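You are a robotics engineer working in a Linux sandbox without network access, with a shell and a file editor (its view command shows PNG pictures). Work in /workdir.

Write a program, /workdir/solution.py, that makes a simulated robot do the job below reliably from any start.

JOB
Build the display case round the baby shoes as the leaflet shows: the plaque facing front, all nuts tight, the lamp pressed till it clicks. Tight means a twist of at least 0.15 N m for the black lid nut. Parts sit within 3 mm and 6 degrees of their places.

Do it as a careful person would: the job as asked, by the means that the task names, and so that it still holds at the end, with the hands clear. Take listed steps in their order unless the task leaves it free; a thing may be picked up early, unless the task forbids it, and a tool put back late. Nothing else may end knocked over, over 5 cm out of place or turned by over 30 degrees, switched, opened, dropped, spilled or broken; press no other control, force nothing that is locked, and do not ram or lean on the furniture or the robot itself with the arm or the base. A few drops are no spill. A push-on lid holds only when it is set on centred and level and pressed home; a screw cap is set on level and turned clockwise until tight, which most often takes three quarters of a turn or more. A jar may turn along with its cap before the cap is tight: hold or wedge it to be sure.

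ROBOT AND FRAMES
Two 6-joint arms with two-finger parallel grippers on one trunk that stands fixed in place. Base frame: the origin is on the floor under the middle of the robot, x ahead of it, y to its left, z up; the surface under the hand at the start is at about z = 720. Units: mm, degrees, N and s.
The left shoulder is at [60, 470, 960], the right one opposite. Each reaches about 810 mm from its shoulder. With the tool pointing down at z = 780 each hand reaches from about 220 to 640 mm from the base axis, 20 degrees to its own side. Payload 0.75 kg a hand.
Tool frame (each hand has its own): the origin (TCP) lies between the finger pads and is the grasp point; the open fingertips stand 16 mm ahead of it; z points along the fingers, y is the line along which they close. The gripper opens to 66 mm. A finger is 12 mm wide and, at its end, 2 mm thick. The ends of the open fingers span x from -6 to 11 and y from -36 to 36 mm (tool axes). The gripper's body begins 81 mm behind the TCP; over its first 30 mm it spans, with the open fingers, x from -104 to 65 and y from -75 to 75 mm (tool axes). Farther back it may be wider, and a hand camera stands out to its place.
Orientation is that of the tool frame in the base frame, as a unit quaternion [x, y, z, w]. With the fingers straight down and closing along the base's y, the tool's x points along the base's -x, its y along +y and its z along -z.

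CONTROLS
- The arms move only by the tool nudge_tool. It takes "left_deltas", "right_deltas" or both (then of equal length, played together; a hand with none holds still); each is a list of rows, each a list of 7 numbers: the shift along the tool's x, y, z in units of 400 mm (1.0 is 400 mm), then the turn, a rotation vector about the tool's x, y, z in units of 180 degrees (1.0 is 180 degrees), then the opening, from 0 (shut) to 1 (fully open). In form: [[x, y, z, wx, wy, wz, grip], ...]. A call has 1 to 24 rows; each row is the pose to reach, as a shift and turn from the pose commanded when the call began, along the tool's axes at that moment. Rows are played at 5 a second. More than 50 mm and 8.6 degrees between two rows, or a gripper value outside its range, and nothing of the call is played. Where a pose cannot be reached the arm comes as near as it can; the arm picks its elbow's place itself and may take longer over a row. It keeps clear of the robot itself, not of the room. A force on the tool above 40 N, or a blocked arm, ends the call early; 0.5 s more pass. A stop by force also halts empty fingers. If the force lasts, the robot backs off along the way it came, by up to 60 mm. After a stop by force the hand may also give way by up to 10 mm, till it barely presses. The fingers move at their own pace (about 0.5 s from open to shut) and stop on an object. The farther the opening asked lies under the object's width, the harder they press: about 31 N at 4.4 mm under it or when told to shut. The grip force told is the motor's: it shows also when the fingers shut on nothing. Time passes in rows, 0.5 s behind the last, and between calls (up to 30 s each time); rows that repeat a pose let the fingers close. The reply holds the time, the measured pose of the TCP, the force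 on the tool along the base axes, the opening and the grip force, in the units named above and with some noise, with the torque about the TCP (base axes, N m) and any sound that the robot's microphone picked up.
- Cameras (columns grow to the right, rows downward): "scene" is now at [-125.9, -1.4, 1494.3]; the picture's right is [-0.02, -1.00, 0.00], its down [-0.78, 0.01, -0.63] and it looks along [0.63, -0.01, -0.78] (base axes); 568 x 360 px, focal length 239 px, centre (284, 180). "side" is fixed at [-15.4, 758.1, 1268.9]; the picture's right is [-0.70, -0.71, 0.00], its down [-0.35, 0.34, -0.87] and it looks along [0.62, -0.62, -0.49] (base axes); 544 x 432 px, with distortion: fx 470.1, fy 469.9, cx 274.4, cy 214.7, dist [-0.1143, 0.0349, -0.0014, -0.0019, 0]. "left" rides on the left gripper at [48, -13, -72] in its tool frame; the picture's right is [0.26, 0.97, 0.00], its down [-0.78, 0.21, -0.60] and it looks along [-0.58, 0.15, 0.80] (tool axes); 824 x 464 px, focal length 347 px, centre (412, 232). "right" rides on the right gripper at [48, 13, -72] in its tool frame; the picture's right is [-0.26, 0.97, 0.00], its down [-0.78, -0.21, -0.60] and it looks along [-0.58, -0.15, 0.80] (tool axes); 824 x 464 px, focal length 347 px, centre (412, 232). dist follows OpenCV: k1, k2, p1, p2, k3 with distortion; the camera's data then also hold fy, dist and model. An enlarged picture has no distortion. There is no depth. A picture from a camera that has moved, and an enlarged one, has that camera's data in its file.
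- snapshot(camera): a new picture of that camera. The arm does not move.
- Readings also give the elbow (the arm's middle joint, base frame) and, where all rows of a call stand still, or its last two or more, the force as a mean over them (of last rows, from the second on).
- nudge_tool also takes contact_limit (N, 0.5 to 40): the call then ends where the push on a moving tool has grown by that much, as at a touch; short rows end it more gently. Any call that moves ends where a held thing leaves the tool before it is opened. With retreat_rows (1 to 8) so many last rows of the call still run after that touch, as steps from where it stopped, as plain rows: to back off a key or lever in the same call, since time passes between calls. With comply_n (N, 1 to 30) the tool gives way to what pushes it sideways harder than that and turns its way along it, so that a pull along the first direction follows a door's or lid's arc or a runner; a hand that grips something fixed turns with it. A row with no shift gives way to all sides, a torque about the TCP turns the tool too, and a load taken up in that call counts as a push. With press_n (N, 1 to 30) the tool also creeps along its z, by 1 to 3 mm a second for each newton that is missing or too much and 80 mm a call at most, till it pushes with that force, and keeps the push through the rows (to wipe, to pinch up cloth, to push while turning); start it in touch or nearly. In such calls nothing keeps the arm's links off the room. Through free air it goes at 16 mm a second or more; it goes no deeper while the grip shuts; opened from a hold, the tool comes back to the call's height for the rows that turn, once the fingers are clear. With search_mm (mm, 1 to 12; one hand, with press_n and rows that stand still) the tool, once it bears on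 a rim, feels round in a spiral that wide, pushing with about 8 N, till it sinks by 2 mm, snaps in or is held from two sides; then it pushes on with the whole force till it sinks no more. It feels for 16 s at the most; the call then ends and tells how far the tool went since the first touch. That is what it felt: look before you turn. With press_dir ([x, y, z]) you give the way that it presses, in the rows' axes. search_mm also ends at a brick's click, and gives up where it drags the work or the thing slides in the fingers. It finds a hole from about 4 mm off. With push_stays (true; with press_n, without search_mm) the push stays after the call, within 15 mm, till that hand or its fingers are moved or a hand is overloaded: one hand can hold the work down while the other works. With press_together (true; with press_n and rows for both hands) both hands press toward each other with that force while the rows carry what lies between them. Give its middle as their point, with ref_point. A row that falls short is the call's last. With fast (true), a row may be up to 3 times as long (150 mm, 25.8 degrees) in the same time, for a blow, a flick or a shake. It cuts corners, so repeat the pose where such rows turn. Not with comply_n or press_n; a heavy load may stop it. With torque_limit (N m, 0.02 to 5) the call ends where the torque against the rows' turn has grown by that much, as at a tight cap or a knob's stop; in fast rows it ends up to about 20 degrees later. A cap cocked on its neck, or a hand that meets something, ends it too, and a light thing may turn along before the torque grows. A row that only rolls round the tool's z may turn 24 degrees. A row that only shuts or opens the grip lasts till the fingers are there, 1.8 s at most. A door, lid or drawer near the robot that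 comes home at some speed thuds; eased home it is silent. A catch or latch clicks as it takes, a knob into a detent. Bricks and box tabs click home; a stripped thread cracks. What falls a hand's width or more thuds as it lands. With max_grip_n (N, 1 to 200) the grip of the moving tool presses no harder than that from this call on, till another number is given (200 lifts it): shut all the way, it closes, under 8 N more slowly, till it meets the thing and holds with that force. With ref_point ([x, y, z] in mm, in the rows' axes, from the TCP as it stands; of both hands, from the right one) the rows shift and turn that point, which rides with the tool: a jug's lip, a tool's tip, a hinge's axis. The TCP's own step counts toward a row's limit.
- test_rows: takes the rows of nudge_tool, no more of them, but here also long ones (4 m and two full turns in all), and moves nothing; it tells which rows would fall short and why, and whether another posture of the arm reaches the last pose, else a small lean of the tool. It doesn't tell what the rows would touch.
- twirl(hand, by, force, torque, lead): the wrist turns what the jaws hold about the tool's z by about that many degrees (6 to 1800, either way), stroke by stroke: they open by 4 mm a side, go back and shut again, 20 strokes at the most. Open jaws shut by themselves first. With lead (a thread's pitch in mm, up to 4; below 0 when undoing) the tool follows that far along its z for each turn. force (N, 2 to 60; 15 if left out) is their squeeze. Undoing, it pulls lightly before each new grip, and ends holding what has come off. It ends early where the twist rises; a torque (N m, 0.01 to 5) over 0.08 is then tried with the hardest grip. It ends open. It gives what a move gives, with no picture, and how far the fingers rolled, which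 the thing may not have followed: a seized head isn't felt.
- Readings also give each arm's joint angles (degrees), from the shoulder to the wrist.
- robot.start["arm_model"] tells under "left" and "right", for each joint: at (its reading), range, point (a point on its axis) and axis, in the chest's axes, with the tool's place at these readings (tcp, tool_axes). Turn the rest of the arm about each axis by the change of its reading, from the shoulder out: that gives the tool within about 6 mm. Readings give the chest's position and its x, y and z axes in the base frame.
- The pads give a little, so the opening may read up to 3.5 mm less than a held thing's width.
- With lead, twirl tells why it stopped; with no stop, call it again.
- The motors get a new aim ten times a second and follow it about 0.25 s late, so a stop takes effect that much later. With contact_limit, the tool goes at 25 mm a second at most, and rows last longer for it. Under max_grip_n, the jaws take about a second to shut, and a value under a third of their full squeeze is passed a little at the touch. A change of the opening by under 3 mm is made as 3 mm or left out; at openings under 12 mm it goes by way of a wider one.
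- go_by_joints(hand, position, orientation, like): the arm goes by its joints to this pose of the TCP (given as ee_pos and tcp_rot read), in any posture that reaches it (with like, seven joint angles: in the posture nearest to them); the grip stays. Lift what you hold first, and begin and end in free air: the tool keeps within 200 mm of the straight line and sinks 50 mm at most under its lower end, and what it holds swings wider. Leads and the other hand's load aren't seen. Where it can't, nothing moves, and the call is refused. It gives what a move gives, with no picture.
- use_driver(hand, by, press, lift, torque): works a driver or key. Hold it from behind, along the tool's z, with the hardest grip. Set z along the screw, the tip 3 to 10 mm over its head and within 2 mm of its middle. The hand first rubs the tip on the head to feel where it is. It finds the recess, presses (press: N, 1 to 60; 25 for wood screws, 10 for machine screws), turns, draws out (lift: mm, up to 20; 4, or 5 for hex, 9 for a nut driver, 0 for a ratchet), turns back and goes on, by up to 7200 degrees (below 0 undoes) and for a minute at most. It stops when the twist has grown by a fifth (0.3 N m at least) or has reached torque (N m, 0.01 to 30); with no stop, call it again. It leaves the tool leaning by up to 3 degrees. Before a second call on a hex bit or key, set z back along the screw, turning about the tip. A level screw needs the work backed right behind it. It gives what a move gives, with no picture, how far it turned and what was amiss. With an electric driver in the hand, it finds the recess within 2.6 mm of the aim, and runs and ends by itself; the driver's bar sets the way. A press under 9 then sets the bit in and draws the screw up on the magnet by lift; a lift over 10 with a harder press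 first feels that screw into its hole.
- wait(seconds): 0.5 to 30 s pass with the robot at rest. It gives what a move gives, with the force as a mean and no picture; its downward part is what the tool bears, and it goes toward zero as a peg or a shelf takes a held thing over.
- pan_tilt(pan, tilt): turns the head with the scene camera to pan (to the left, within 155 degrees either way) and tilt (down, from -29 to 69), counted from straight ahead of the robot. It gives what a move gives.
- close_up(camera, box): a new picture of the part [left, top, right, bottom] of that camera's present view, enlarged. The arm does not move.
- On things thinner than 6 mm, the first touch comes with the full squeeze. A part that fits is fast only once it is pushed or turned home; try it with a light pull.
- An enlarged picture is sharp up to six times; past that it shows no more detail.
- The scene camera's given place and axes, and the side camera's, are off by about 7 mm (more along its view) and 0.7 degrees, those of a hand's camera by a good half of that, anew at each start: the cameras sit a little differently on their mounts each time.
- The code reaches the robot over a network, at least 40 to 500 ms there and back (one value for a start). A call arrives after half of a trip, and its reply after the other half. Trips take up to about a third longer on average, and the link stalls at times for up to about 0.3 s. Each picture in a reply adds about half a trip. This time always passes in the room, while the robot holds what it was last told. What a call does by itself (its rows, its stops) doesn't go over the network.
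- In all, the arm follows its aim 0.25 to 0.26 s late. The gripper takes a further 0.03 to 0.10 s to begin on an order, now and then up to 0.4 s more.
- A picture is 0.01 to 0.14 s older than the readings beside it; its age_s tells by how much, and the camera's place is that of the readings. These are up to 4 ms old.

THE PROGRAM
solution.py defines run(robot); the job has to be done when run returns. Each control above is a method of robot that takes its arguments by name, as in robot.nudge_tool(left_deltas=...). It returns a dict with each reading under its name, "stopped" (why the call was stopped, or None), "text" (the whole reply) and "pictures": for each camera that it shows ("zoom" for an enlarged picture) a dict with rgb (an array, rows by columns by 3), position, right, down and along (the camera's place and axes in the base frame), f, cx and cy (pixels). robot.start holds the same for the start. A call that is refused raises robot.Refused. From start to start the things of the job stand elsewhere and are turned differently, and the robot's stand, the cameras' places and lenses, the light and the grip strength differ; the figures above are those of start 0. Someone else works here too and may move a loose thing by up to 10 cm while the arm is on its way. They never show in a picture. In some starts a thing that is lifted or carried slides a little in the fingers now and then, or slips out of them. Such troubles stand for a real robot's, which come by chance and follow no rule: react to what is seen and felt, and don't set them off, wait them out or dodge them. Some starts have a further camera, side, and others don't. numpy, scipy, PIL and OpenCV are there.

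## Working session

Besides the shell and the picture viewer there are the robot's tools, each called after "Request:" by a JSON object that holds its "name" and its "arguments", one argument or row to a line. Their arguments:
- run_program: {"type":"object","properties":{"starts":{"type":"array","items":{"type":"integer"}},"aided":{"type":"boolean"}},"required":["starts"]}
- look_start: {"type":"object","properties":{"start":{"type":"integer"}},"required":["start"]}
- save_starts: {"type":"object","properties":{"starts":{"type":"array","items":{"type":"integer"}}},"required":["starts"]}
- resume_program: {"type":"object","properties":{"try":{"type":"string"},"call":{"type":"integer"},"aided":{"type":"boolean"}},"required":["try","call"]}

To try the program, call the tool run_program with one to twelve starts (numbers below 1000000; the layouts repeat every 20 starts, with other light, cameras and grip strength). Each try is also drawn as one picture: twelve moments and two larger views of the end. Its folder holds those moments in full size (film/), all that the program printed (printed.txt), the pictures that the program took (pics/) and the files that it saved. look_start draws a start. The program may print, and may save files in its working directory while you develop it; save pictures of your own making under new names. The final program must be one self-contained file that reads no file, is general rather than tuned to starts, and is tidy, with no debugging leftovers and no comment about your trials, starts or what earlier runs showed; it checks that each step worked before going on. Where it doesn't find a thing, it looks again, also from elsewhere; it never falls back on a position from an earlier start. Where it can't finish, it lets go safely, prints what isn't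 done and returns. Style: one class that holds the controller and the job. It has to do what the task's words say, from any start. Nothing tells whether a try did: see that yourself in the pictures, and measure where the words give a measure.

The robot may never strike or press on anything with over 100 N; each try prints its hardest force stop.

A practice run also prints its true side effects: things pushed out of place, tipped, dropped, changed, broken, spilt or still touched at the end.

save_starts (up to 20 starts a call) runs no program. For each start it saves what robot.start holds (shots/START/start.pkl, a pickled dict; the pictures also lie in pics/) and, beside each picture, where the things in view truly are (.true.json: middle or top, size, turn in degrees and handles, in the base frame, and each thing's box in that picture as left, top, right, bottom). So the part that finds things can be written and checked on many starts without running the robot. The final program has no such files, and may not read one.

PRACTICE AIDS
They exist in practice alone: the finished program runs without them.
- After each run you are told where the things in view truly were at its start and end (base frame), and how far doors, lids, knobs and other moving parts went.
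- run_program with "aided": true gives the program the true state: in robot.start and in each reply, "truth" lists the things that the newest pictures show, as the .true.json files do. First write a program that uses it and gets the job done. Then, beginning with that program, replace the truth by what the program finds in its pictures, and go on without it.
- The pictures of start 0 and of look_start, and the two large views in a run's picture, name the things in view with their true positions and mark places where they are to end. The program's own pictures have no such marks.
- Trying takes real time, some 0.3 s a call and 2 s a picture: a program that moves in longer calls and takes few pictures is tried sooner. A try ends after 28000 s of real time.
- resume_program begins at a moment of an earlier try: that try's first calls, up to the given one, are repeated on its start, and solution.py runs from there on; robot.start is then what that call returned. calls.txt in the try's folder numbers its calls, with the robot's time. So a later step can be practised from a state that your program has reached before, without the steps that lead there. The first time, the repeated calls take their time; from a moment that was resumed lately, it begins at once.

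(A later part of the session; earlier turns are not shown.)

```bash
cd /workdir && for f in log r1 r2 fake hops sheet sub test_plan test_survey replay; do echo "#### $f"; cat dev/$f.py; done; cat /tmp/rel.py; ls runs | tail -30; df -h . | tail -1
```

```text
#### log
import pickle,time,os,traceback
np.set_printoptions(precision=1,suppress=True,linewidth=220)
class Spy:
    def __init__(s,robot,job): s.r,s.job,s.n,s.t=robot,job,0,0; s.start=robot.start; s.Refused=robot.Refused
    def __getattr__(s,name):
        def call(**kw):
            r=getattr(s.r,name)(**kw); s.n+=1; s.t=r.get('time_s',s.t)
            extra={k:v for k,v in kw.items() if k not in('left_deltas','right_deltas','position','orientation','press_dir','camera','box')}
            if name not in('snapshot','close_up'):
                txt=' | '.join(l for l in r['text'].splitlines() if l.strip() and not l.startswith(('time_s','left_','right_','chest','head pan')))
                if r['stopped'] or 'press_n' in kw or name=='twirl' or 'sound' in r['text'].lower() or 'torque_limit' in kw: s.job.note('   CALL',name,extra,'stopped',r['stopped'],txt[:500])
            return r
        return call
class Dev(DisplayCase):
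    def __init__(s,robot):
        s.f=open('log.txt','w'); os.makedirs('ov',exist_ok=True); s.robot=Spy(robot,s); s.cur=None; s.kept=[]; s.moves=[]
        if 'scene' not in robot.start.get('pictures',{}): robot.start['pictures']=pickle.load(open('/workdir/shots/0/start.pkl','rb'))['pictures']
        super().__init__(s.robot)
    def note(s,*a):
        print(f'[{s.robot.n} t{s.robot.t:.0f}]',*[np.round(x,2) if isinstance(x,(float,np.floating)) else x for x in a],file=s.f,flush=True)
    def snapshot(s,camera,box=None):
        v=super().snapshot(camera,box); v.n=s.robot.n; return v
    def sight(s,view,thing,model=None):
        f=super().sight(view,thing,model); f.view,f.thing,f.model=view,thing,thing.kind.model if model is None else model; s.last=f; return f
    def believe(s,fit): s.last=fit; super().believe(fit)
    def observe(s,view,thing,loose=None,errors=None,model=None):
        start=inverse(where(view.camera))@where(thing)
        ok=super().observe(view,thing,loose,errors,model); f=s.last
        if f.shown>0: s.note('     see',view.camera.name,thing.kind.name,'ok' if ok else 'NO',f'm{f.match:.2f} n{f.shown:.0f}',f.step,'sd',np.sqrt(np.diag(f.doubt)))
        if hasattr(view,'n') and f.shown>0:
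            to=inverse(where(view.camera))
            solids=apply(to,np.vstack([s.obstacles(thing,True)]+[s.arm_solids(a,a.camera is not view.camera) for a in s.arms if thing.parent is not a.tool]))
            if s.cur is None or s.cur[0] is not view: s.cur=(view,np.ascontiguousarray(view.image[...,::-1]))
            im=s.cur[1]
            for u in visible_samples(view,f.model,f.pose,solids,5).pixels.round().astype(int): im[u[1]:u[1]+2,u[0]:u[0]+2]=((0,255,0) if thing is s.base else (255,255,0)) if ok else (0,0,255)
            cv2.putText(im,str(view.n),(4,20),0,.7,(255,0,255),2); cv2.imwrite(f'ov/{view.n:04d}.jpg',im,[1,85])
            s.kept.append(dict(n=view.n,f=view.f,centre=view.centre,name=thing.kind.name,start=start,prior=f.prior,pose=f.pose,ok=ok,match=f.match,solids=solids.astype(np.float32),held=any(a.held is thing for a in s.arms),cam=view.camera.name,gap=[a.gap for a in s.arms],tool=[to@where(a.tool) for a in s.arms]))
        return ok
    def plan(s,things,spot):
        p=super().plan(things,spot)
        if p: s.note('PLAN',spot.kind.name,spot.seats[0][:3,3],p.arm.name,'tilt',-np.degrees(np.arcsin(p.grasp[2,0])),'hold',apply(p.grasp,PAD),'cost',p.cost,'pass' if p.passing else '', 'relay' if p.spot is not spot else '')
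        return p
    def close_on(s,arm,thing,grasp):
        m=s.miss(arm,where(thing)@grasp); ok=super().close_on(arm,thing,grasp); s.note('  close miss',m,'gap',arm.gap,'force',arm.reply[arm.name+'_grip_force'],ok); return ok
    def follow(s,arm,poses,learn=True,**o):
        q0,tr=arm.joints.copy(),arm.trim.copy(); r=super().follow(arm,poses,learn,**o)
        s.moves.append(dict(n=s.robot.n,arm=arm.name,q0=q0,want=s.joints_for(arm,poses[-1]),prev=s.joints_for(arm,poses[-2]) if len(poses)>1 else q0,got=arm.joints.copy(),aim=backward(arm.shoulder,arm.command),trim=tr,learn=learn,miss=where(arm.tool)[:3,3]-poses[-1][:3,3],k=len(poses),held=arm.held and arm.held.kind.name,F=r[arm.name+'_force'],M=r[arm.name+'_torque'],step=arm.in_step))
        return r
    def save(s):
        class P(pickle.Pickler):
            def persistent_id(_,o): return next((k for k,v in globals().items() if v is o),None) if isinstance(o,Record) and hasattr(o,'period') else None
        for a in s.arms: a.reply={k:v for k,v in a.reply.items() if k!='pictures'}
        P(open(f'ck{s.robot.n}.pkl','wb')).dump(({k:v for k,v in vars(s).items() if k not in('f','robot','cur','kept','last','moves','steps')},[[p.thing for p in st] for st in s.steps],s.robot.n))
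    def load(s,path):
        class U(pickle.Unpickler):
            def persistent_load(_,k): return globals()[k]
        d,th,s.robot.n=U(open(path,'rb')).load(); vars(s).update(d)
        for st,t in zip(s.steps,th):
            for p,x in zip(st,t): p.thing=x
    def finish(s):
        pickle.dump(s.moves,open('moves.pkl','wb'))
        pickle.dump(s.kept,open('kept.pkl','wb')); s.note('END cpu',time.process_time())
def attempt(job,spots,resume=None):
    if resume: job.load(resume)
    else: job.survey(); job.note('survey lost',[t.kind.name for t in job.lost],'base',where(job.base)[:3,3])
    for spot in spots:
        if spot.thing is not None: continue
        job.save()
        try: job.fill(spot)
        except Exception as e:
            job.note('FAIL',traceback.format_exc() if not isinstance(e,RuntimeError) else e); print('FAIL',spot.kind.name,e)
            if not isinstance(e,RuntimeError) or any(a.held is not None for a in job.arms): break
    job.save()
    try:
        for a in job.arms:
            if a.held is None: job.park(a)
    finally: job.finish()
#### r1
def run(robot):
    job=Dev(robot); S=job.steps
    attempt(job,sum(S[:5],[]))
#### r2
class X1(Dev):
    def feel_in_level(s,arm,seat,mouth):
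        if arm.held.kind is not NUT: return super().feel_in_level(arm,seat,mouth)
        t=arm.held
        for k in range(2):
            s.follow(arm,[s.carrying(arm,shift(z=mouth+4.5)@seat)]); s.follow(arm,[s.carrying(arm,shift(z=mouth+2)@seat)])
            s.move(arm,s.carrying(arm,shift(z=mouth-4.5)@seat),pace=3,learn=False); s.note('nut down',s.offset(t,seat),arm.reply[arm.name+'_force'])
            if s.offset(t,seat)[2]<mouth-2.5:
                s.move(arm,s.carrying(arm,shift(z=-1)@seat),pace=3,learn=False); s.note('nut deeper',s.offset(t,seat),arm.reply[arm.name+'_force']); break
        s.study(arm,t); s.relax(arm)
        s.nn=getattr(s,'nn',0)+1
        if s.nn>2 or where(arm.tool)[2,2]>-0.99: return s.strokes(arm,seat)
        for k in range(6):
            r=s.robot.twirl(hand=arm.name,by=360,force=15,torque=0.25,lead=1.0); s.take_readings(arm,r); arm.command=s.aim_for(arm,arm.joints,np.zeros(6)); arm.in_step=False
            s.note('twirled',s.offset(t,seat),'gap',arm.gap,arm.reply[arm.name+'_torque']); s.snapshot(arm.camera)
            if r['stopped'] or 'tight' in r['text'] or 'rose' in r['text']: break
        arm.opening=arm.gap; t.pose=inverse(where(arm.grip))@where(s.base)@seat
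        return True
    def strokes(s,arm,seat):
        t=arm.held; grasp=inverse(seat)@inverse(where(s.base))@where(arm.tool); grasp=s.in_hand(arm); h=s.offset(t,seat)[2]
        def at(y,h): return where(s.base)@shift(z=h)@seat@spin(Z,y)@grasp
        lo=hi=0
        while lo>-120 and np.isfinite(s.strain(arm,at(lo-5,h))): lo-=5
        while hi-lo<120 and np.isfinite(s.strain(arm,at(hi+5,h))): hi+=5
        s.note('strokes',lo,hi); y0=0; tot=0
        for k in range(14):
            stop=None
            for a,b in ((y0,(y0+lo)/2),((y0+lo)/2,lo)):
                if a-b<3: continue
                r=s.follow(arm,[at(y,h) for y in np.linspace(a,b,int((a-b)/6)+2)[1:]],learn=False,torque_limit=0.3); tot+=a-b
                s.note('  stroke',k,tot,s.miss(arm,at(b,h)),r[arm.name+'_force'],r[arm.name+'_torque']); stop=r['stopped']
                if stop: break
            if k%3==0 or stop: s.look(arm,t)
            if stop: break
            s.set_opening(arm,33); s.follow(arm,[at(y,h) for y in np.linspace(lo,hi,int((hi-lo)/7)+2)[1:]]); s.settle(arm,at(hi,h),1.0,1); s.set_opening(arm,0); y0=hi; s.note('  regrip',arm.gap)
        return True
    def tap(s,spot):
        lamp=spot.thing; top=where(lamp)@shift(z=23.3)
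        arm,pose=min(((a,frame(top[:3,3])@spin(Z,y)@spin(Y,-t)@DOWN@shift(-3.5,0,-16)) for a in s.arms for y in range(0,360,15) for t in range(-40,1,10)),key=lambda o:s.strain(o[0],shift(z=25)@o[1])+4*(1+o[1][2,2]))
        arm.opening=0; s.travel(arm,shift(z=25)@pose); s.look(arm,lamp); s.move(arm,shift(z=4)@pose,pace=6); s.move(arm,pose,pace=3); q=arm.joints.copy(); z0=where(arm.tool)[2,3]
        for F in (3,6,9,12,16,20,25):
            r=s.send(arm,[s.aim_for(arm,s.joints_for(arm,shift(z=-2)@pose),np.array([0,1,0,0,0,0]),F)]*2); s.note('tap',F,s.miss(arm,pose),r[arm.name+'_force'],r['text'][-100:])
            if 'click' in r['text']: break
        s.move(arm,shift(z=40)@pose,pace=6,learn=False); s.snapshot(arm.camera); s.close_up(s.base,lamp)
def run(robot):
    job=X1(robot); S=job.steps; fin=job.finish; job.finish=lambda:None
    sv=job.save
    def save():
        del job.finish,job.save; sv(); job.finish=lambda:None; job.save=save
    job.save=save
    attempt(job,sum(S,[]))
    try:
        if S[-1][0].thing is not None: job.tap(S[-1][0])
        for a in job.arms: job.park(a)
        job.close_up(job.base)
    finally: fin()
#### fake
"""Smoke test without the simulator: ideal arm, no pictures."""
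import sys,pickle,os
os.makedirs('/tmp/fake',exist_ok=True); os.chdir('/tmp/fake')
exec(compile(open('/workdir/solution.py').read(),'/workdir/solution.py','exec'))
W=open('/workdir/dev/test_plan.py').read(); start=pickle.load(open('/workdir/shots/0/start.pkl','rb'))
class Fake:
    Refused=ValueError
    def __init__(s):
        s.start=start; s.cmd={h:frame(start[h+'_ee_pos'],Rotation.from_quat(start[h+'_tcp_rot']).as_matrix()) for h in('left','right')}; s.gap=dict(left=66,right=66); s.t=0; s.prev={}
    def rep(s):
        r=dict(time_s=s.t,stopped=None,text='')
        for h,T in s.cmd.items():
            sh=np.array([60,470 if h=='left' else -470,960.]); q=backward(sh,T); T=forward(sh,q+sag(q))
            r.update({h+'_ee_pos':T[:3,3],h+'_tcp_rot':Rotation.from_matrix(T[:3,:3]).as_quat(),h+'_finger_gap':s.gap[h],h+'_grip_force':0,h+'_force':[0,0,0],h+'_torque':[0,0,0]})
        return r
    def nudge_tool(s,**k):
        for h in s.cmd:
            rows=k.get(h+'_deltas')
            if rows:
                assert len(rows)<=24; last=s.cmd[h]
                for r in rows:
                    T=nudged(s.cmd[h],np.array(r[:6])*[400,400,400,180,180,180]); d=step_between(last,T); last=T
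                    assert np.linalg.norm(d[:3])<=50 and np.linalg.norm(d[3:])<=8.6 and 0<=r[6]<=1,d
                s.cmd[h]=last; s.gap[h]=r[6]*66 or s.job.want; s.t+=.2*len(rows)+.8
        return s.rep()
    def go_by_joints(s,hand,position,orientation): s.cmd[hand]=frame(position,Rotation.from_quat(orientation).as_matrix()); s.t+=2; return s.rep()
    def twirl(s,**k): return s.rep()
    def wait(s,**k): return s.rep()
    def snapshot(s,camera): return dict(stopped=None,text='',pictures={camera:start['pictures'][camera]})
    def close_up(s,camera,box): return dict(stopped=None,text='',pictures={'zoom':start['pictures'][camera]})
dx,dy=map(int,sys.argv[1:3])
def survey(j):
    for a in j.arms: j.park(a)
    DC=DisplayCase; g=dict(globals(),DisplayCase=lambda r:j); exec(W[W.index('def world'):W.index('if __name__')],g); g['world'](dx,dy); j.lost=[]
    j.head=j.admit(node(None,as_view(start['pictures']['scene']).pose,name='scene',view=as_view(start['pictures']['scene'])),np.ones(6))
    for t in j.things: j.admit(t,np.ones(6))
Dev.survey=survey
_f=fit_edges
def fit_edges(view,model,start,doubt,solids,faint,tries=0):
    return Record(step=np.zeros(6),doubt=doubt*.5,pose=start,match=.9,support=50,shown=50,surprise=0)
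_c=Dev.close_on
def co(s,arm,thing,grasp): s.want=thing.kind.width; fake.job=s; return _c(s,arm,thing,grasp)
Dev.close_on=co
fake=Fake(); run(fake); os.system('grep -v " see " log.txt | cut -c1-200 | tail -%s'%(sys.argv[3] if len(sys.argv)>3 else 30))
#### hops
import sys,re,glob
for d in sorted(glob.glob(f'runs/{sys.argv[1]}_start*')):
    out=[];cur=None
    for l in open(d+'/log.txt'):
        if ' PLAN ' in l:
            m=re.search(r'PLAN (.*?) \[.*?\] (\w+) tilt (\S+).*cost (\S+) *(\w*)',l); cur=[f'{m[1][:7]}:{m[2][0]}{int(float(m[3]))}{m[5][:1]}',[]]; out.append(cur)
        elif ' hop ' in l:
            k=int(re.search(r'hop (\d+)',l)[1])
            if k==0: cur[1].append(1)
            else: cur[1][-1]=k+1
        elif 'FAIL' in l or 'SETBACK' in l: out.append(['!'+l.split(']',1)[1].strip()[:60],[]])
    print(d[-3:],' '.join(a+('('+','.join(map(str,b))+')' if b else '') for a,b in out))
#### sheet
"""python3 dev/sheet.py out.jpg run_dir n1 n2 ... [-c cols] [-s scale] [-r] (raw pics)"""
import sys,cv2,numpy as np,glob,os
a=sys.argv[1:]; cols=2; sc=1.0; raw=False; crop=None
if '-c' in a: i=a.index('-c'); cols=int(a[i+1]); del a[i:i+2]
if '-s' in a: i=a.index('-s'); sc=float(a[i+1]); del a[i:i+2]
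if '-x' in a: i=a.index('-x'); crop=list(map(int,a[i+1].split(','))); del a[i:i+2]
if '-r' in a: raw=True; a.remove('-r')
out=a[0]; d=None; ims=[]
for t in a[1:]:
    if not t.isdigit(): d=glob.glob(t+'*')[0] if not os.path.isdir(t) else t; continue
    f=f'{d}/ov/{int(t):04d}.jpg'
    if raw or not os.path.exists(f): f=sorted(glob.glob(f'{d}/pics/{int(t):03d}_*.png')+glob.glob(f'{d}/pics/{int(t):04d}_*.png'))[0]
    im=cv2.imread(f)
    if crop: im=im[crop[1]:crop[3],crop[0]:crop[2]]
    im=cv2.resize(im,None,fx=sc,fy=sc,interpolation=cv2.INTER_CUBIC); cv2.putText(im,d[-3:]+':'+t,(4,im.shape[0]-8),0,.6,(0,255,255),2); ims.append(im)
h=max(i.shape[0] for i in ims); w=max(i.shape[1] for i in ims)
ims=[np.pad(i,((0,h-i.shape[0]),(0,w-i.shape[1]),(0,0))) for i in ims]
while len(ims)%cols: ims.append(np.zeros_like(ims[0]))
cv2.imwrite(out,np.vstack([np.hstack(ims[i:i+cols]) for i in range(0,len(ims),cols)]),[1,90])
#### sub
def sub(f,a,b,n=1):
    f='/workdir/'+f; s=open(f).read(); assert a in s,(f,a); open(f,'w').write(s.replace(a,b) if n==0 else s.replace(a,b,n))
def cut(f,a,b,new):
    f='/workdir/'+f; s=open(f).read(); i=s.index(a); j=len(s) if b is None else s.index(b,i+1); open(f,'w').write(s[:i]+new+s[j:])
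#### test_plan
import sys,time,glob,pickle
src=''.join(open(f).read() for f in sorted(glob.glob('/workdir/src/[a-h]_*.py'))); exec(compile(src,'sol','exec'))
np.set_printoptions(precision=1,suppress=True,linewidth=200)
start=pickle.load(open('/workdir/shots/0/start.pkl','rb'))
def world(dx,dy):
    j=DisplayCase(Record(start=start)); o=shift(dx,dy)
    def add(k,x,y,z,yaw=-90): t=node(None,o@shift(x,y,z)@spin(Z,yaw),kind=k); j.things.append(t); return t
    j.base=add(BASE,500,100,750,0); j.mat=add(MAT,533.5,100,730,0)
    for x in(425,503): add(SHOE,x,-135,730)
    add(PLAQUE,498,-265,730); add(CUBE,548,-289,730,20)
    for y in(10,70,130,190): add(POST,645,y,730)
    for k,x in((SHORT_PANE,563),(SHORT_PANE,598),(LONG_PANE,633),(PANEL,668)): add(k,x,-170,730)
    add(LID,578,380,742,0)
    for y in(333,386,439,492): add(NUT,428,y,730)
    add(LAMP,420,270,730)
    j.stands=[apply(where(t),t.kind.stand_solids) for t in j.things]
    return j
if __name__=='__main__':
  for dx,dy in[(0,0),(-50,0),(-50,-50),(-50,-100),(-50,-150),(-100,0),(-100,-50),(-100,-100),(-100,-150),(-100,-200),(-150,-50),(-150,-100),(-150,-200)]:
    j=world(dx,dy); t0=time.time(); out=[]
    def nm(arm,g,k): return f"{arm.name[0]}{np.degrees(np.arcsin(g[2,0]))*-1:+.0f}{'d' if k is POST and abs(g[0,1]*g[1,1])>.3 else ''}"+(f"@{apply(g,PAD)[0]:.0f}" if abs(apply(g,PAD)[0])>1 else '')
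    for step in j.steps:
        for spot in step:
          while True:
            ts=[t for t in j.things if t.kind is spot.kind and t.parent is None]; p=j.plan(ts,spot)
            if not p: out.append(spot.kind.name+':XXXX'); ts[0].parent,ts[0].pose=j.base,spot.seats[0]; break
            out.append(f"{spot.kind.name[:4]}:{nm(p.arm,p.grasp,spot.kind)}{'>'+nm(p.passing.arm,p.passing.grasp,spot.kind) if p.passing else ''}/{p.cost:.0f}")
            if p.spot is spot: p.thing.parent,p.thing.pose=j.base,p.seat; break
            p.thing.pose=where(j.base)@p.seat; out.append('RELAY')
    print((dx,dy),round(time.time()-t0,1),' '.join(out))
#### test_survey
import sys,time,glob
sys.path.insert(0,'/workdir')
from v4 import survey,load,save,overlay,grid
src=''.join(open(f).read() for f in sorted(glob.glob('/workdir/src/[a-g]_*.py'))); exec(compile(src,'sol','exec'))
np.set_printoptions(precision=1,suppress=True,linewidth=200)
class T(DisplayCase):
    def overview(self):
        v=self.v; self.head=self.admit(node(None,v.pose,name='scene'),[7,7,10,.7,.7,.7]); v.camera=self.head
        for a in self.arms:
            a.joints=backward(a.shoulder,shift(300,520*a.side,1020)@DOWN)
            for s,ax,q in zip(a.seats,JOINT_AXES,a.joints): s.turn=spin(ax,q)
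        return v
    def believe(self,fit): self.m=getattr(self,'m',[])+[round(float(fit.match),2)]; super().believe(fit)
ims=[]
for st in [int(a) for a in sys.argv[1:]] or (101,102,103,107,109,112,113,114,116,119):
    v,d=survey(st); j=T(Record(start=d['start'])); j.v=v; t=time.time(); j.survey()
    tr=d['start']['truth']; off=where(j.base)[:3,3]-([t_ for t_ in tr if 'plaque' in t_['name']][0]['centre']+np.array([2,365,4]))
    print(st,round(time.time()-t,1),'lost',[t.kind.name for t in j.lost],'off',off,j.m)
    for th in j.things[2:]:
        c=apply(inverse(where(j.base))@where(th),(th.kind.solids.min((0,1))+th.kind.solids.max((0,1)))/2)+where(j.base)[:3,3]-off
        cand=[t_ for t_ in tr if th.kind.name.split()[-1] in t_['name'] and th.kind.name.split()[0] in t_['name']]
        e=min([np.linalg.norm(c-t_['centre']) for t_ in cand] or [0])
        if e>2.5 and not(th.kind is NUT and e>35 and len(cand)<4): print('   ',th.kind.name,c,round(e,1))
    to=inverse(where(j.head)); im=overlay(v,[(th.kind.model,to@where(th),[],(255,0,0)) for th in j.things])
    u=pixels_of(v,apply(where(j.mat),[[-220,520,0],[-220,-520,0],[170,0,90]])).astype(int); ims.append(im[max(0,u[2,1]):u[0,1],max(0,u[0,0]):u[1,0]])
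save('/tmp/a.png',cv2.resize(grid(ims,2),None,fx=.75,fy=.75,interpolation=cv2.INTER_AREA))
#### replay
import glob,pickle,collections,sys,json,os
exec(compile(''.join(open(f).read() for f in sorted(glob.glob('/workdir/src/[a-e]_*.py'))),'sol','exec'))
np.set_printoptions(precision=1,suppress=True,linewidth=200)
KINDS={k.name:k for k in (BASE,SHOE,POST,LID,MAT,SHORT_PANE,LONG_PANE,PANEL,PLAQUE,CUBE,NUT,LAMP)}
def kept(pat):
    for d in sorted(glob.glob(f'/workdir/runs/{pat}')):
        if os.path.exists(d+'/kept.pkl'):
            for k in pickle.load(open(d+'/kept.pkl','rb')): k['dir']=d; yield k
@functools.cache
def pics(d):
    calls=[int(l.split()[0]) for l in open(d+'/calls.txt') if l.split()[-1] in('snapshot','close_up')]
    files=sorted((f for f in glob.glob(d+'/pics/*.png') if not os.path.basename(f).startswith('000')),key=lambda f:int(os.path.basename(f).split('_')[0]))
    return dict(zip(calls,files))
def view_of(k):
    return Record(image=np.ascontiguousarray(cv2.imread(pics(k['dir'])[k['n']])[...,::-1]),f=k['f'],centre=k['centre'])
import re,glob,collections,numpy as np,sys
np.set_printoptions(precision=1,suppress=True,linewidth=200)
R=collections.defaultdict(list)
for f in sum([glob.glob(f'/workdir/runs/{r}_*/log.txt') for r in sys.argv[1:]],[]):
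    for l in open(f):
        m=re.search(r'PLAN (.*?) \[',l)
        if m: k=m[1]
        m=re.search(r'\] (seated|released) \[(.*?)\]',l)
        if m: R[k,m[1]].append(np.array(m[2].split(),float))
for k,v in R.items():
    v=np.array(v); print(k,len(v),'med',np.median(v,0),'min',v.min(0),'max',v.max(0))
008_start11
008_start17
009_start17
010_start100
010_start101
010_start102
010_start103
010_start107
010_start109
010_start110
010_start112
010_start113
010_start114
010_start116
010_start119
011_start125
011_start133
011_start137
011_start138
012_start0
013_start0
014_start145
014_start150
014_start154
014_start158
015_start165
015_start170
015_start174
015_start178
016_start0
/dev/vda        252G  3.6G   78G   5% /
```

```bash
cd /workdir && python3 dev/hops.py 015; python3 dev/hops.py 014; ls runs/015_start174 | head -30; ls runs/015_start174/film; cat start0/pics/000_scene.true.json | head -80; ls pics
```

```text
165 shoe:r-20(2) shoe:r5(1) plaque:r-15(1) cube:r-5(1) post:r-15(1,1) post:l-10(1,1) post:r-30(1,1) post:l-30(1,1) green p:r-15(1,1) short p:r-25p(1,1) short p:r0(1,1) long pa:r0(1,1) lid:l-10(1) nut:l-40 nut:l0 !FAIL the nut is not where it was nut:l-20 nut:l0 lamp:l-10 !FAIL the fingers missed the lamp
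170 shoe:r-30(1) shoe:r15(2) plaque:r-5(2) cube:r10(1) post:r-30(1,1) post:l-10(1,1) post:l-20(1,1) post:l-30(1,1) green p:r-30(1,1) short p:r-30p(1,1) short p:r0(3,1) long pa:r-10(1,1) lid:l0(1) nut:l-25 nut:l0 nut:l-10 !FAIL the nut is not where it was nut:l-5 !FAIL the nut is not where it was !FAIL no way to bring a lamp to its place
174 shoe:r0(1) shoe:r0(1) plaque:r-15(1) cube:r5(1) post:r0(1,1) post:r-20(1,1) post:r-20(1,1) post:r-35(1,1) green p:r0(2,2) short p:r-10(1,1) short p:r0(3,2) long pa:r0(1,2) lid:l-30(1) !FAIL no way to bring a nut to its place !FAIL no way to bring a nut to its place nut:r25 nut:l-5 lamp:r-15 !FAIL the fingers missed the lamp
178 shoe:r-30(1) shoe:r20(1) plaque:r0(1) cube:r15(1) post:r-40(1,1) post:l-20(1,1) post:l-30(1,1) post:l35(2,1) !FAIL no way to bring a green panel to its place short p:r-40p(1,1) short p:r0(1,1) long pa:r-10(1,1) lid:l0(1) nut:l-30 nut:l0 nut:l-10 !FAIL no way to bring a nut to its place lamp:l5(1)
145 shoe:r-20(1) shoe:r5(1) plaque:r-15(1) cube:r-5(1) post:r-15(1,1) post:l-20(1,1) post:r-30(1,1) post:l-30(1,1) green p:r-15(1,2) short p:r-40p(1,1) short p:r0(1,1) long pa:r0(1,2) lid:l-10(1)
150 shoe:r-25(1) shoe:r15(3) plaque:r5(3) cube:r10(1) post:r-30(1,1) post:l-5(1,1) post:l-20(1,1) post:l-30(1,1) green p:r-30(1,1) short p:r-30p(1,1) short p:r0(1,1) long pa:r-10(7,6) lid:l0(1)
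154 shoe:r0(2) shoe:r0(2) plaque:r-15(2) cube:r5(1) post:r0(1,1) post:r-20(1,1) post:r-20(1,1) post:r-35(1,1) green p:r0(1,2) short p:r-10(1,1) short p:r0(1,1) long pa:r0(1,2) lid:l-25(14)
158 shoe:r-35(4) shoe:r-20(1) plaque:r0(1) cube:r15(3) post:r-40(1,1) post:l-25(1,1) post:l-30(1,1) post:l-45(1,1) green p:l-20 !FAIL the green panel is not where it was short p:r-40p(1,1) short p:r0(1,2) long pa:r-15(1,1) lid:l5(1)
calls.txt
ck10.pkl
ck101.pkl
ck128.pkl
ck166.pkl
ck200.pkl
ck241.pkl
ck280.pkl
ck324.pkl
ck363.pkl
ck413.pkl
ck457.pkl
ck46.pkl
ck496.pkl
ck609.pkl
ck646.pkl
ck660.pkl
ck73.pkl
film
film.png
kept.pkl
log.txt
moves.pkl
ov
pics
printed.txt
solution.py
00_0s.png
01_38s.png
02_76s.png
03_112s.png
04_159s.png
05_226s.png
06_349s.png
07_479s.png
08_628s.png
09_740s.png
10_928s.png
11_1086s.pngcat: start0/pics/000_scene.true.json: No such file or directory
```

View /workdir/start0/pics/000_side.png

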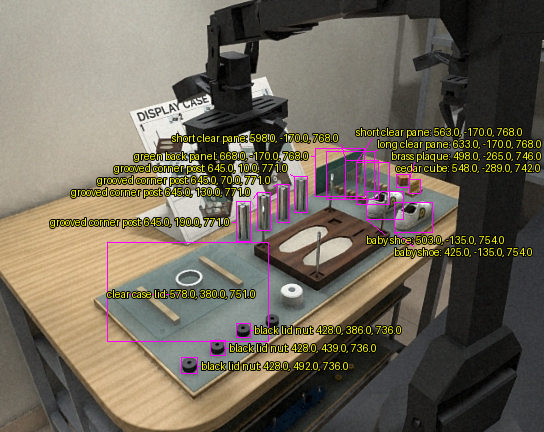

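```bash
cd /workdir && for s in 165 170 174 178; do echo == $s; grep -E "PLAN|lower|seated|released|hop" runs/015_start$s/log.txt | awk '/green|pane/{p=1} /PLAN lid/{p=0} p' | cut -c1-150; done | head -150
```

```text
== 165
[309 t436] PLAN green panel [70.  0.  0.] right tilt -15.0 hold [-15.    0.   58.5] cost 2.17  
[330 t464]   hop 0 aim [0. 0.] landed [-1.   0.6  2.1] F [0.4, 0.7, 1.0]
[335 t469]   hop 0 aim [-0.  0.] landed [-0.6  0.6  0.9] F [-7.7, -7.8, -1.7]
[336 t472]   lower 59.04 [-0.6 -0.5 58.1  0.   0.1  0.5] F [-1.0, -1.7, 0.8]
[337 t473]   lower 46.73 [-0.4 -1.  45.1 -0.1  0.2 -0. ] F [2.0, 1.8, 1.4]
[338 t474]   lower 34.42 [-0.6  0.5 34.3  0.1  0.2  0.3] F [0.4, 1.1, 0.6]
[339 t476]   lower 22.11 [ 0.2 -0.8 21.7  0.  -0.   0.1] F [1.5, 2.1, 2.0]
[340 t477]   lower 9.81 [-0.8 -0.4 10.   0.1  0.2  0.3] F [-1.4, -0.6, 1.7]
[341 t479]   lower -2.5 [-0.1 -0.3 -1.  -0.1  0.2 -0.1] F [-1.4, -2.2, 3.7]
[343 t479] seated [ 0.5  2.   6.4  4.2  0.8 -0.8]
[349 t486] released [ 0.8 -0.4  1.9  1.9 -0.3 -0.5]
[349 t486] PLAN short pane [  0. 105.   0.] right tilt -25.0 hold [-45.    0.   59.3] cost 5.07 pass 
[386 t547]   hop 0 aim [0. 0.] landed [0.8 0.  0.9] F [1.4, -1.6, 2.2]
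[391 t552]   hop 0 aim [-0.  0.] landed [-0.4 -1.7 -0.1] F [-2.6, 4.7, -0.2]
[392 t554]   lower 58.25 [ 2.1 -2.7 66.2 -0.5 -0.8 -0.2] F [1.2, -2.1, 8.1]
[394 t554] seated [ 1.1 -2.7 65.2 -0.5  0.6 -0.1]
[400 t561] released [ 1.4 -1.5 64.1 -0.9  1.2  0.7]
[400 t561] PLAN short pane [   0. -105.    0.] right tilt 0.0 hold [ 0.  0. 57.] cost 0.18  
[422 t594]   hop 0 aim [0. 0.] landed [-0.8 -0.6 -2.5] F [2.2, 2.1, 0.8]
[427 t598]   hop 0 aim [ 0. -0.] landed [ 1.5 -0.2 -1.1] F [6.3, 7.0, -1.9]
[428 t601]   lower 58.22 [ 1.4  0.4 57.9  0.1 -0.2  0.1] F [1.0, 0.4, 1.8]
[429 t602]   lower 46.07 [ 1.1  0.5 46.4  0.1 -0.2 -0. ] F [0.6, 0.8, 2.6]
[430 t604]   lower 33.93 [ 0.8 -0.  34.2  0.2 -0.3 -0. ] F [0.2, 1.8, 1.9]
[431 t606]   lower 21.79 [ 1.1  0.5 22.3  0.2 -0.2 -0. ] F [-0.2, 0.5, 1.9]
[432 t607]   lower 9.64 [ 1.   0.5 10.1  0.1 -0.2 -0. ] F [1.1, 1.7, 1.6]
[433 t609]   lower -2.5 [ 1.4  0.8 -0.5  0.2 -0.1 -0. ] F [0.7, 1.2, 6.2]
[435 t609] seated [ 2.9  0.8 -0.8  0.1 -1.5  0.2]
[441 t615] released [ 3.8  0.6 -1.4  0.1 -1.2  0.1]
[441 t615] PLAN long pane [-70.   0.   0.] right tilt 0.0 hold [ 0.  0. 57.] cost 0.16  
[461 t640]   hop 0 aim [0. 0.] landed [-0.2 -2.4 -0. ] F [-2.3, -4.1, -1.3]
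[466 t645]   hop 0 aim [0. 0.] landed [ 0.5  0.3 -0.6] F [-5.6, -8.9, -0.9]
[467 t647]   lower 58.14 [-1.  -0.1 59.3 -0.1  0.1  0. ] F [0.7, 1.9, 1.6]
[468 t649]   lower 46.01 [-0.3  0.6 45.8 -0.1  0.1  0. ] F [0.3, 1.0, 1.4]
[469 t650]   lower 33.88 [-0.1  1.2 34.7 -0.1  0.1 -0. ] F [-0.3, 0.0, 1.6]
[470 t652]   lower 21.76 [-0.6  0.5 19.9 -0.2  0.3 -0. ] F [1.3, 1.0, 1.4]
[471 t653]   lower 9.63 [-0.7  0.2 10.1 -0.1  0.2 -0. ] F [1.1, 2.0, 1.5]
[472 t655]   lower -2.5 [-0.4  0.4  0.6  0.   0.2 -0. ] F [-0.1, 0.9, 4.5]
[474 t655] seated [-0.3  0.6  0.2  0.5  0.1  0.1]
[480 t662] released [-0.3  1.7 -0.   0.4 -0.2  0.2]
== 170
[310 t354] PLAN green panel [70.  0.  0.] right tilt -30.0 hold [-15.    0.   59.5] cost 4.03  
[331 t378]   hop 0 aim [0. 0.] landed [ 1.2 -0.3  1.7] F [1.4, 0.8, 1.7]
[336 t381]   hop 0 aim [0. 0.] landed [ 0.5 -0.5  1.3] F [-8.2, -8.6, -0.5]
[337 t383]   lower 59.2 [-0.5  0.6 60.1  0.1  0.2  0.2] F [-0.9, -1.0, 0.9]
[338 t384]   lower 46.86 [-0.4  0.9 47.5  0.2  0.   0.3] F [1.8, 2.7, 1.6]
[339 t386]   lower 34.52 [ 0.3  1.1 35.6  0.3  0.   0.3] F [0.4, 1.9, 1.1]
[340 t387]   lower 22.18 [ 0.5  0.4 22.8  0.  -0.   0.1] F [-0.2, -0.1, 0.5]
[341 t388]   lower 9.84 [ 0.3  0.7 12.4  0.3 -0.1 -0. ] F [-0.6, -0.3, 2.5]
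[342 t390]   lower -2.5 [ 1.   1.1 -0.   0.3 -0.3  0. ] F [-2.6, -2.0, 1.2]
[344 t390] seated [ 1.   1.9  0.1  0.6 -0.8  0.1]
[350 t395] released [ 0.9  1.7 -0.3  0.2 -1.1 -0.1]
[350 t395] PLAN short pane [  0. 105.   0.] right tilt -30.0 hold [-45.    0.   59.5] cost 4.93 pass 
[383 t434]   hop 0 aim [-0. -0.] landed [ 0.3 -0.1 -0.8] F [1.5, -0.7, 2.3]
[388 t438]   hop 0 aim [-0. -0.] landed [1.6 0.8 1.9] F [-6.9, 4.3, -0.8]
[389 t439]   lower 59.59 [ 3.7 -0.2 65.4 -0.6 -0.7  0.2] F [4.2, -0.9, 5.9]
[391 t439] seated [ 1.1  0.7 66.7 -0.2  2.9 -0.2]
[397 t445] released [ 1.9 -0.2 65.2  0.   5.9 -0.9]
[397 t445] PLAN short pane [   0. -105.    0.] right tilt 0.0 hold [ 0.  0. 57.] cost 0.18  
[418 t468]   hop 0 aim [-0.  0.] landed [0.9 0.5 4.3] F [0.6, 0.7, 1.9]
[423 t472]   hop 1 aim [-0.2 -0.1] landed [-0.   0.3  3.2] F [0.5, 0.3, 1.7]
[428 t475]   hop 2 aim [-0.  -0.5] landed [ 0.1 -1.8  1.7] F [-1.1, -1.6, 1.4]
[433 t478]   hop 0 aim [0. 0.] landed [ 0.2 -0.9 -0.3] F [-6.2, -6.7, -1.3]
[434 t480]   lower 58.05 [-0.  -0.5 59.5 -0.1  0.1 -0.1] F [0.8, 1.3, 2.3]
[435 t481]   lower 45.94 [ 0.  -0.5 46.4 -0.2  0.2 -0.1] F [1.6, 1.8, 1.4]
[436 t483]   lower 33.83 [ 0.4 -0.1 34.3 -0.2  0.2 -0.1] F [1.3, 2.4, 1.2]
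[437 t484]   lower 21.72 [ 0.4 -0.3 21.8 -0.2  0.2 -0.1] F [0.6, 0.4, 1.8]
[438 t485]   lower 9.61 [ 0.6 -0.4 10.  -0.2  0.1 -0.1] F [1.6, 1.9, 2.2]
[439 t487]   lower -2.5 [ 0.8 -0.3 -0.4 -0.1  0.1  0. ] F [1.5, 0.7, 4.1]
[441 t487] seated [ 2.1 -0.3 -1.  -0.1 -1.2  0.1]
[447 t492] released [ 1.6 -2.1 -1.2 -1.  -1.2  0. ]
[447 t492] PLAN long pane [-70.   0.   0.] right tilt -10.0 hold [ 0.  0. 58.] cost 0.49  
[469 t517]   hop 0 aim [0. 0.] landed [-0.5  1.7  1.3] F [-2.0, -1.0, 0.5]
[474 t520]   hop 0 aim [0. 0.] landed [-1.7  0.2 -1.1] F [-6.5, -10.0, -2.0]
[475 t522]   lower 57.53 [-0.7  0.4 58.3  0.1 -0.3  0.4] F [1.1, 2.0, 1.9]
[476 t523]   lower 45.52 [-0.8  1.1 47.3  0.1 -0.2  0.3] F [0.2, 1.6, 2.9]
[477 t524]   lower 33.52 [-0.7  1.  35.7  0.  -0.3  0.2] F [0.4, 1.0, 4.0]
[478 t526]   lower 21.51 [-0.4  1.1 23.5  0.1 -0.2  0.2] F [-0.6, 0.4, 1.9]
[479 t527]   lower 9.51 [-0.2  1.2 11.9  0.1 -0.3  0.2] F [0.4, 1.7, 3.4]
[480 t528]   lower -2.5 [ 0.3  1.4  2.6  0.2 -0.4  0.1] F [0.4, -0.5, 8.5]
[482 t528] seated [ 0.3  0.4  1.2 -0.5 -1.3 -0.2]
[488 t534] released [ 1.4  0.6 -0.8  0.2 -0.5 -0. ]
== 174
[280 t332] PLAN green panel [70.  0.  0.] right tilt 0.0 hold [ 0.  0. 57.] cost 0.25  
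[300 t356]   hop 0 aim [0. 0.] landed [ 1.5 -4.2  8.2] F [0.4, 0.9, 0.4]
[305 t360]   hop 1 aim [0. 0.] landed [-0.7 -0.6 -0. ] F [2.1, 2.4, 1.4]
[310 t364]   hop 0 aim [-0.  0.] landed [-0.3 -0.3  3.1] F [-7.4, -7.3, -1.6]
[315 t368]   hop 1 aim [ 0.6 -0. ] landed [ 0.2 -0.5  1.1] F [-6.8, -7.5, -1.2]
[316 t370]   lower 60.09 [ 0.4  1.7 65.1  0.1 -0.3 -0. ] F [2.6, 2.5, 5.2]
[318 t370] seated [ 0.6 -2.4 66.3 -4.8 -0.9 -0.3]
[324 t376] released [ 0.7 -2.4 66.1 -4.8 -0.9 -0.3]
[324 t376] PLAN short pane [  0. 105.   0.] right tilt -10.0 hold [15.  0. 58.] cost 0.85  
[346 t401]   hop 0 aim [ 0. -0.] landed [-0.2  0.6 -1.4] F [1.2, 3.6, 0.2]
[351 t405]   hop 0 aim [-0. -0.] landed [ 0.8  0.3 -1. ] F [-5.6, -8.4, -1.8]
[352 t407]   lower 57.75 [-1.1  1.3 57.2  0.1  0.   0.1] F [1.2, 2.0, 1.7]
[353 t408]   lower 45.7 [-1.2  0.6 47.  -0.3  0.3  0.1] F [-1.0, 0.9, 0.7]
[354 t410]   lower 33.65 [-1.4  1.  35.  -0.3  0.4  0.1] F [-0.4, 1.0, 1.6]
[355 t411]   lower 21.6 [-1.2  1.1 27.3 -0.   0.3  0.1] F [-1.1, -1.8, 5.5]
[357 t411] seated [-1.1  0.9 27.1 -0.3  0.1  0. ]
[363 t417] released [-1.2 -0.3 26.9 -1.8 -0.1 -0.2]
[363 t417] PLAN short pane [   0. -105.    0.] right tilt 0.0 hold [ 0.  0. 57.] cost 0.19  
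[384 t442]   hop 0 aim [0. 0.] landed [ 4.8 -5.4  6. ] F [-1.6, -3.0, 8.4]
[389 t446]   hop 1 aim [0. 0.] landed [10.2 -5.8  4.9] F [-5.2, -6.0, 10.0]
[394 t450]   hop 2 aim [0. 0.] landed [ 5.7 -7.2 -0.2] F [-0.8, -6.0, 7.4]
[399 t454]   hop 0 aim [ 0. -0.] landed [-0.5 -2.7  5.1] F [5.7, -3.7, -0.4]
[404 t458]   hop 1 aim [ 0. -0.] landed [ 3.3 -0.  -1.4] F [6.3, -3.5, -1.1]
[405 t461]   lower 62.1 [ 1.4 -0.1 71.9  0.4 -0.2 -0.3] F [-9.0, -11.5, 14.5]
[407 t461] seated [-0.3 -2.4 71.4 -1.7  0.5 -3.2]
[413 t467] released [-0.1 -2.1 70.7 -1.1  1.  -7. ]
[413 t467] PLAN long pane [-70.   0.   0.] right tilt 0.0 hold [ 0.  0. 57.] cost 0.19  
[433 t490]   hop 0 aim [ 0. -0.] landed [-0.2 -1.6 -1.9] F [1.1, 2.1, 1.7]
[438 t494]   hop 0 aim [ 0. -0.] landed [ 1.  -0.3  5.9] F [3.4, 5.9, 1.9]
[443 t498]   hop 1 aim [-0.2  0. ] landed [-0.9 -0.7  0.1] F [3.2, 6.7, -2.2]
[444 t501]   lower 58.32 [-1.1 -1.  58.1  0.1  0.2  0.1] F [0.6, 1.0, 2.3]
[445 t502]   lower 46.15 [-0.5 -0.8 46.4  0.1  0.2  0.1] F [1.4, 0.6, 1.4]
[446 t504]   lower 33.99 [-0.8 -0.8 34.5  0.1  0.   0. ] F [0.3, 0.8, 2.0]
[447 t505]   lower 21.83 [-1.2 -1.1 21.5 -0.1  0.2 -0. ] F [-1.2, -1.2, 1.0]
[448 t507]   lower 9.66 [-0.8 -0.8  9.8  0.1  0.  -0. ] F [0.2, 0.3, 2.3]
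[449 t508]   lower -2.5 [-0.6 -0.9  0.4 -0.1  0.  -0. ] F [-2.8, -4.2, 7.0]
[451 t508] seated [-0.7 -0.5  0.2  0.6  0.   0.2]
[457 t514] released [ 0.2 -0.5 -0.8  0.2 -0.3 -0.1]
== 178
[306 t382] PLAN short pane [  0. 105.   0.] right tilt -40.0 hold [-45.    0.   59.9] cost 5.02 pass 
[341 t431]   hop 0 aim [ 0. -0.] landed [ 1.1 -0.9  2.4] F [-1.1, 0.4, 0.4]
[346 t434]   hop 0 aim [0. 0.] landed [0.4 1.1 0.7] F [-8.7, 6.1, -0.6]
[347 t436]   lower 59.25 [ 0.7  0.7 61.4  0.   0.1  0.2] F [1.2, -0.8, 1.8]
[348 t438]   lower 46.9 [ 0.7  0.8 48.5  0.1  0.2  0.2] F [-1.6, 1.3, 0.9]
[349 t439]   lower 34.55 [ 0.8  0.5 36.5  0.1  0.1 -0. ] F [0.7, -0.4, 2.7]
[350 t441]   lower 22.2 [ 1.   0.4 23.2  0.1  0.1  0. ] F [1.7, -1.7, 1.8]
[351 t442]   lower 9.85 [ 0.6  0.6 11.2  0.2 -0.   0. ] F [3.5, -2.0, 1.6]
[352 t444]   lower -2.5 [ 0.9  0.5 -0.7  0.1 -0.2  0.3] F [-0.2, 0.3, 1.7]
[354 t444] seated [ 3.6  1.7 -1.5  0.4 -2.9 -0.3]
[360 t449] released [ 3.9  0.5 -1.5 -0.1 -2.2 -0.5]
[360 t449] PLAN short pane [   0. -105.    0.] right tilt 0.0 hold [ 0.  0. 57.] cost 0.55  
[382 t476]   hop 0 aim [0. 0.] landed [ 1.7 -0.6  0.3] F [2.4, 2.8, 0.6]
[387 t479]   hop 0 aim [-0.  0.] landed [ 1.8 -0.1 -1. ] F [-6.5, -8.4, -0.1]
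[388 t481]   lower 57.69 [ 1.9 -0.6 52.9 -0.1 -0.1 -0.1] F [10.4, 11.2, 0.2]
[389 t482]   lower 45.65 [ 1.4 -0.7 45.9  0.  -0.1 -0.1] F [-5.0, -6.7, -1.8]
[390 t484]   lower 33.61 [ 1.6 -0.8 33.5 -0.2  0.1 -0.1] F [-0.7, -1.5, 2.2]
[391 t485]   lower 21.58 [ 1.6 -0.7 19.   0.1 -0.2 -0.2] F [3.3, 3.2, 0.5]
[392 t487]   lower 9.54 [ 1.5 -0.7  9.5 -0.  -0.  -0.1] F [-3.5, -4.1, 0.3]
[393 t488]   lower -2.5 [ 1.6  0.1 -0.3 -0.1 -0.  -0.1] F [0.2, 0.1, 3.6]
[395 t488] seated [ 2.5 -0.4 -0.5 -0.1 -0.8 -0.2]
[401 t494] released [ 2.7  0.2 -0.3  0.5 -1.2 -0.3]
[401 t494] PLAN long pane [-70.   0.   0.] right tilt -10.0 hold [-15.   0.  58.] cost 1.83  
[422 t517]   hop 0 aim [0. 0.] landed [-1.   0.2  0.9] F [2.2, 3.2, 1.4]
[427 t520]   hop 0 aim [0. 0.] landed [ 0.3  0.1 -0.2] F [-5.8, -11.1, -1.6]
[428 t522]   lower 58.28 [-0.4 -0.5 58.3 -0.2 -0.1  0.1] F [-2.1, -2.3, 2.1]
[429 t524]   lower 46.12 [-0.8 -0.2 46.7 -0.1 -0.   0. ] F [0.6, 2.4, 1.6]
[430 t525]   lower 33.97 [-0.3  0.6 34.8 -0.1 -0.   0. ] F [-1.2, -0.7, 0.1]
```

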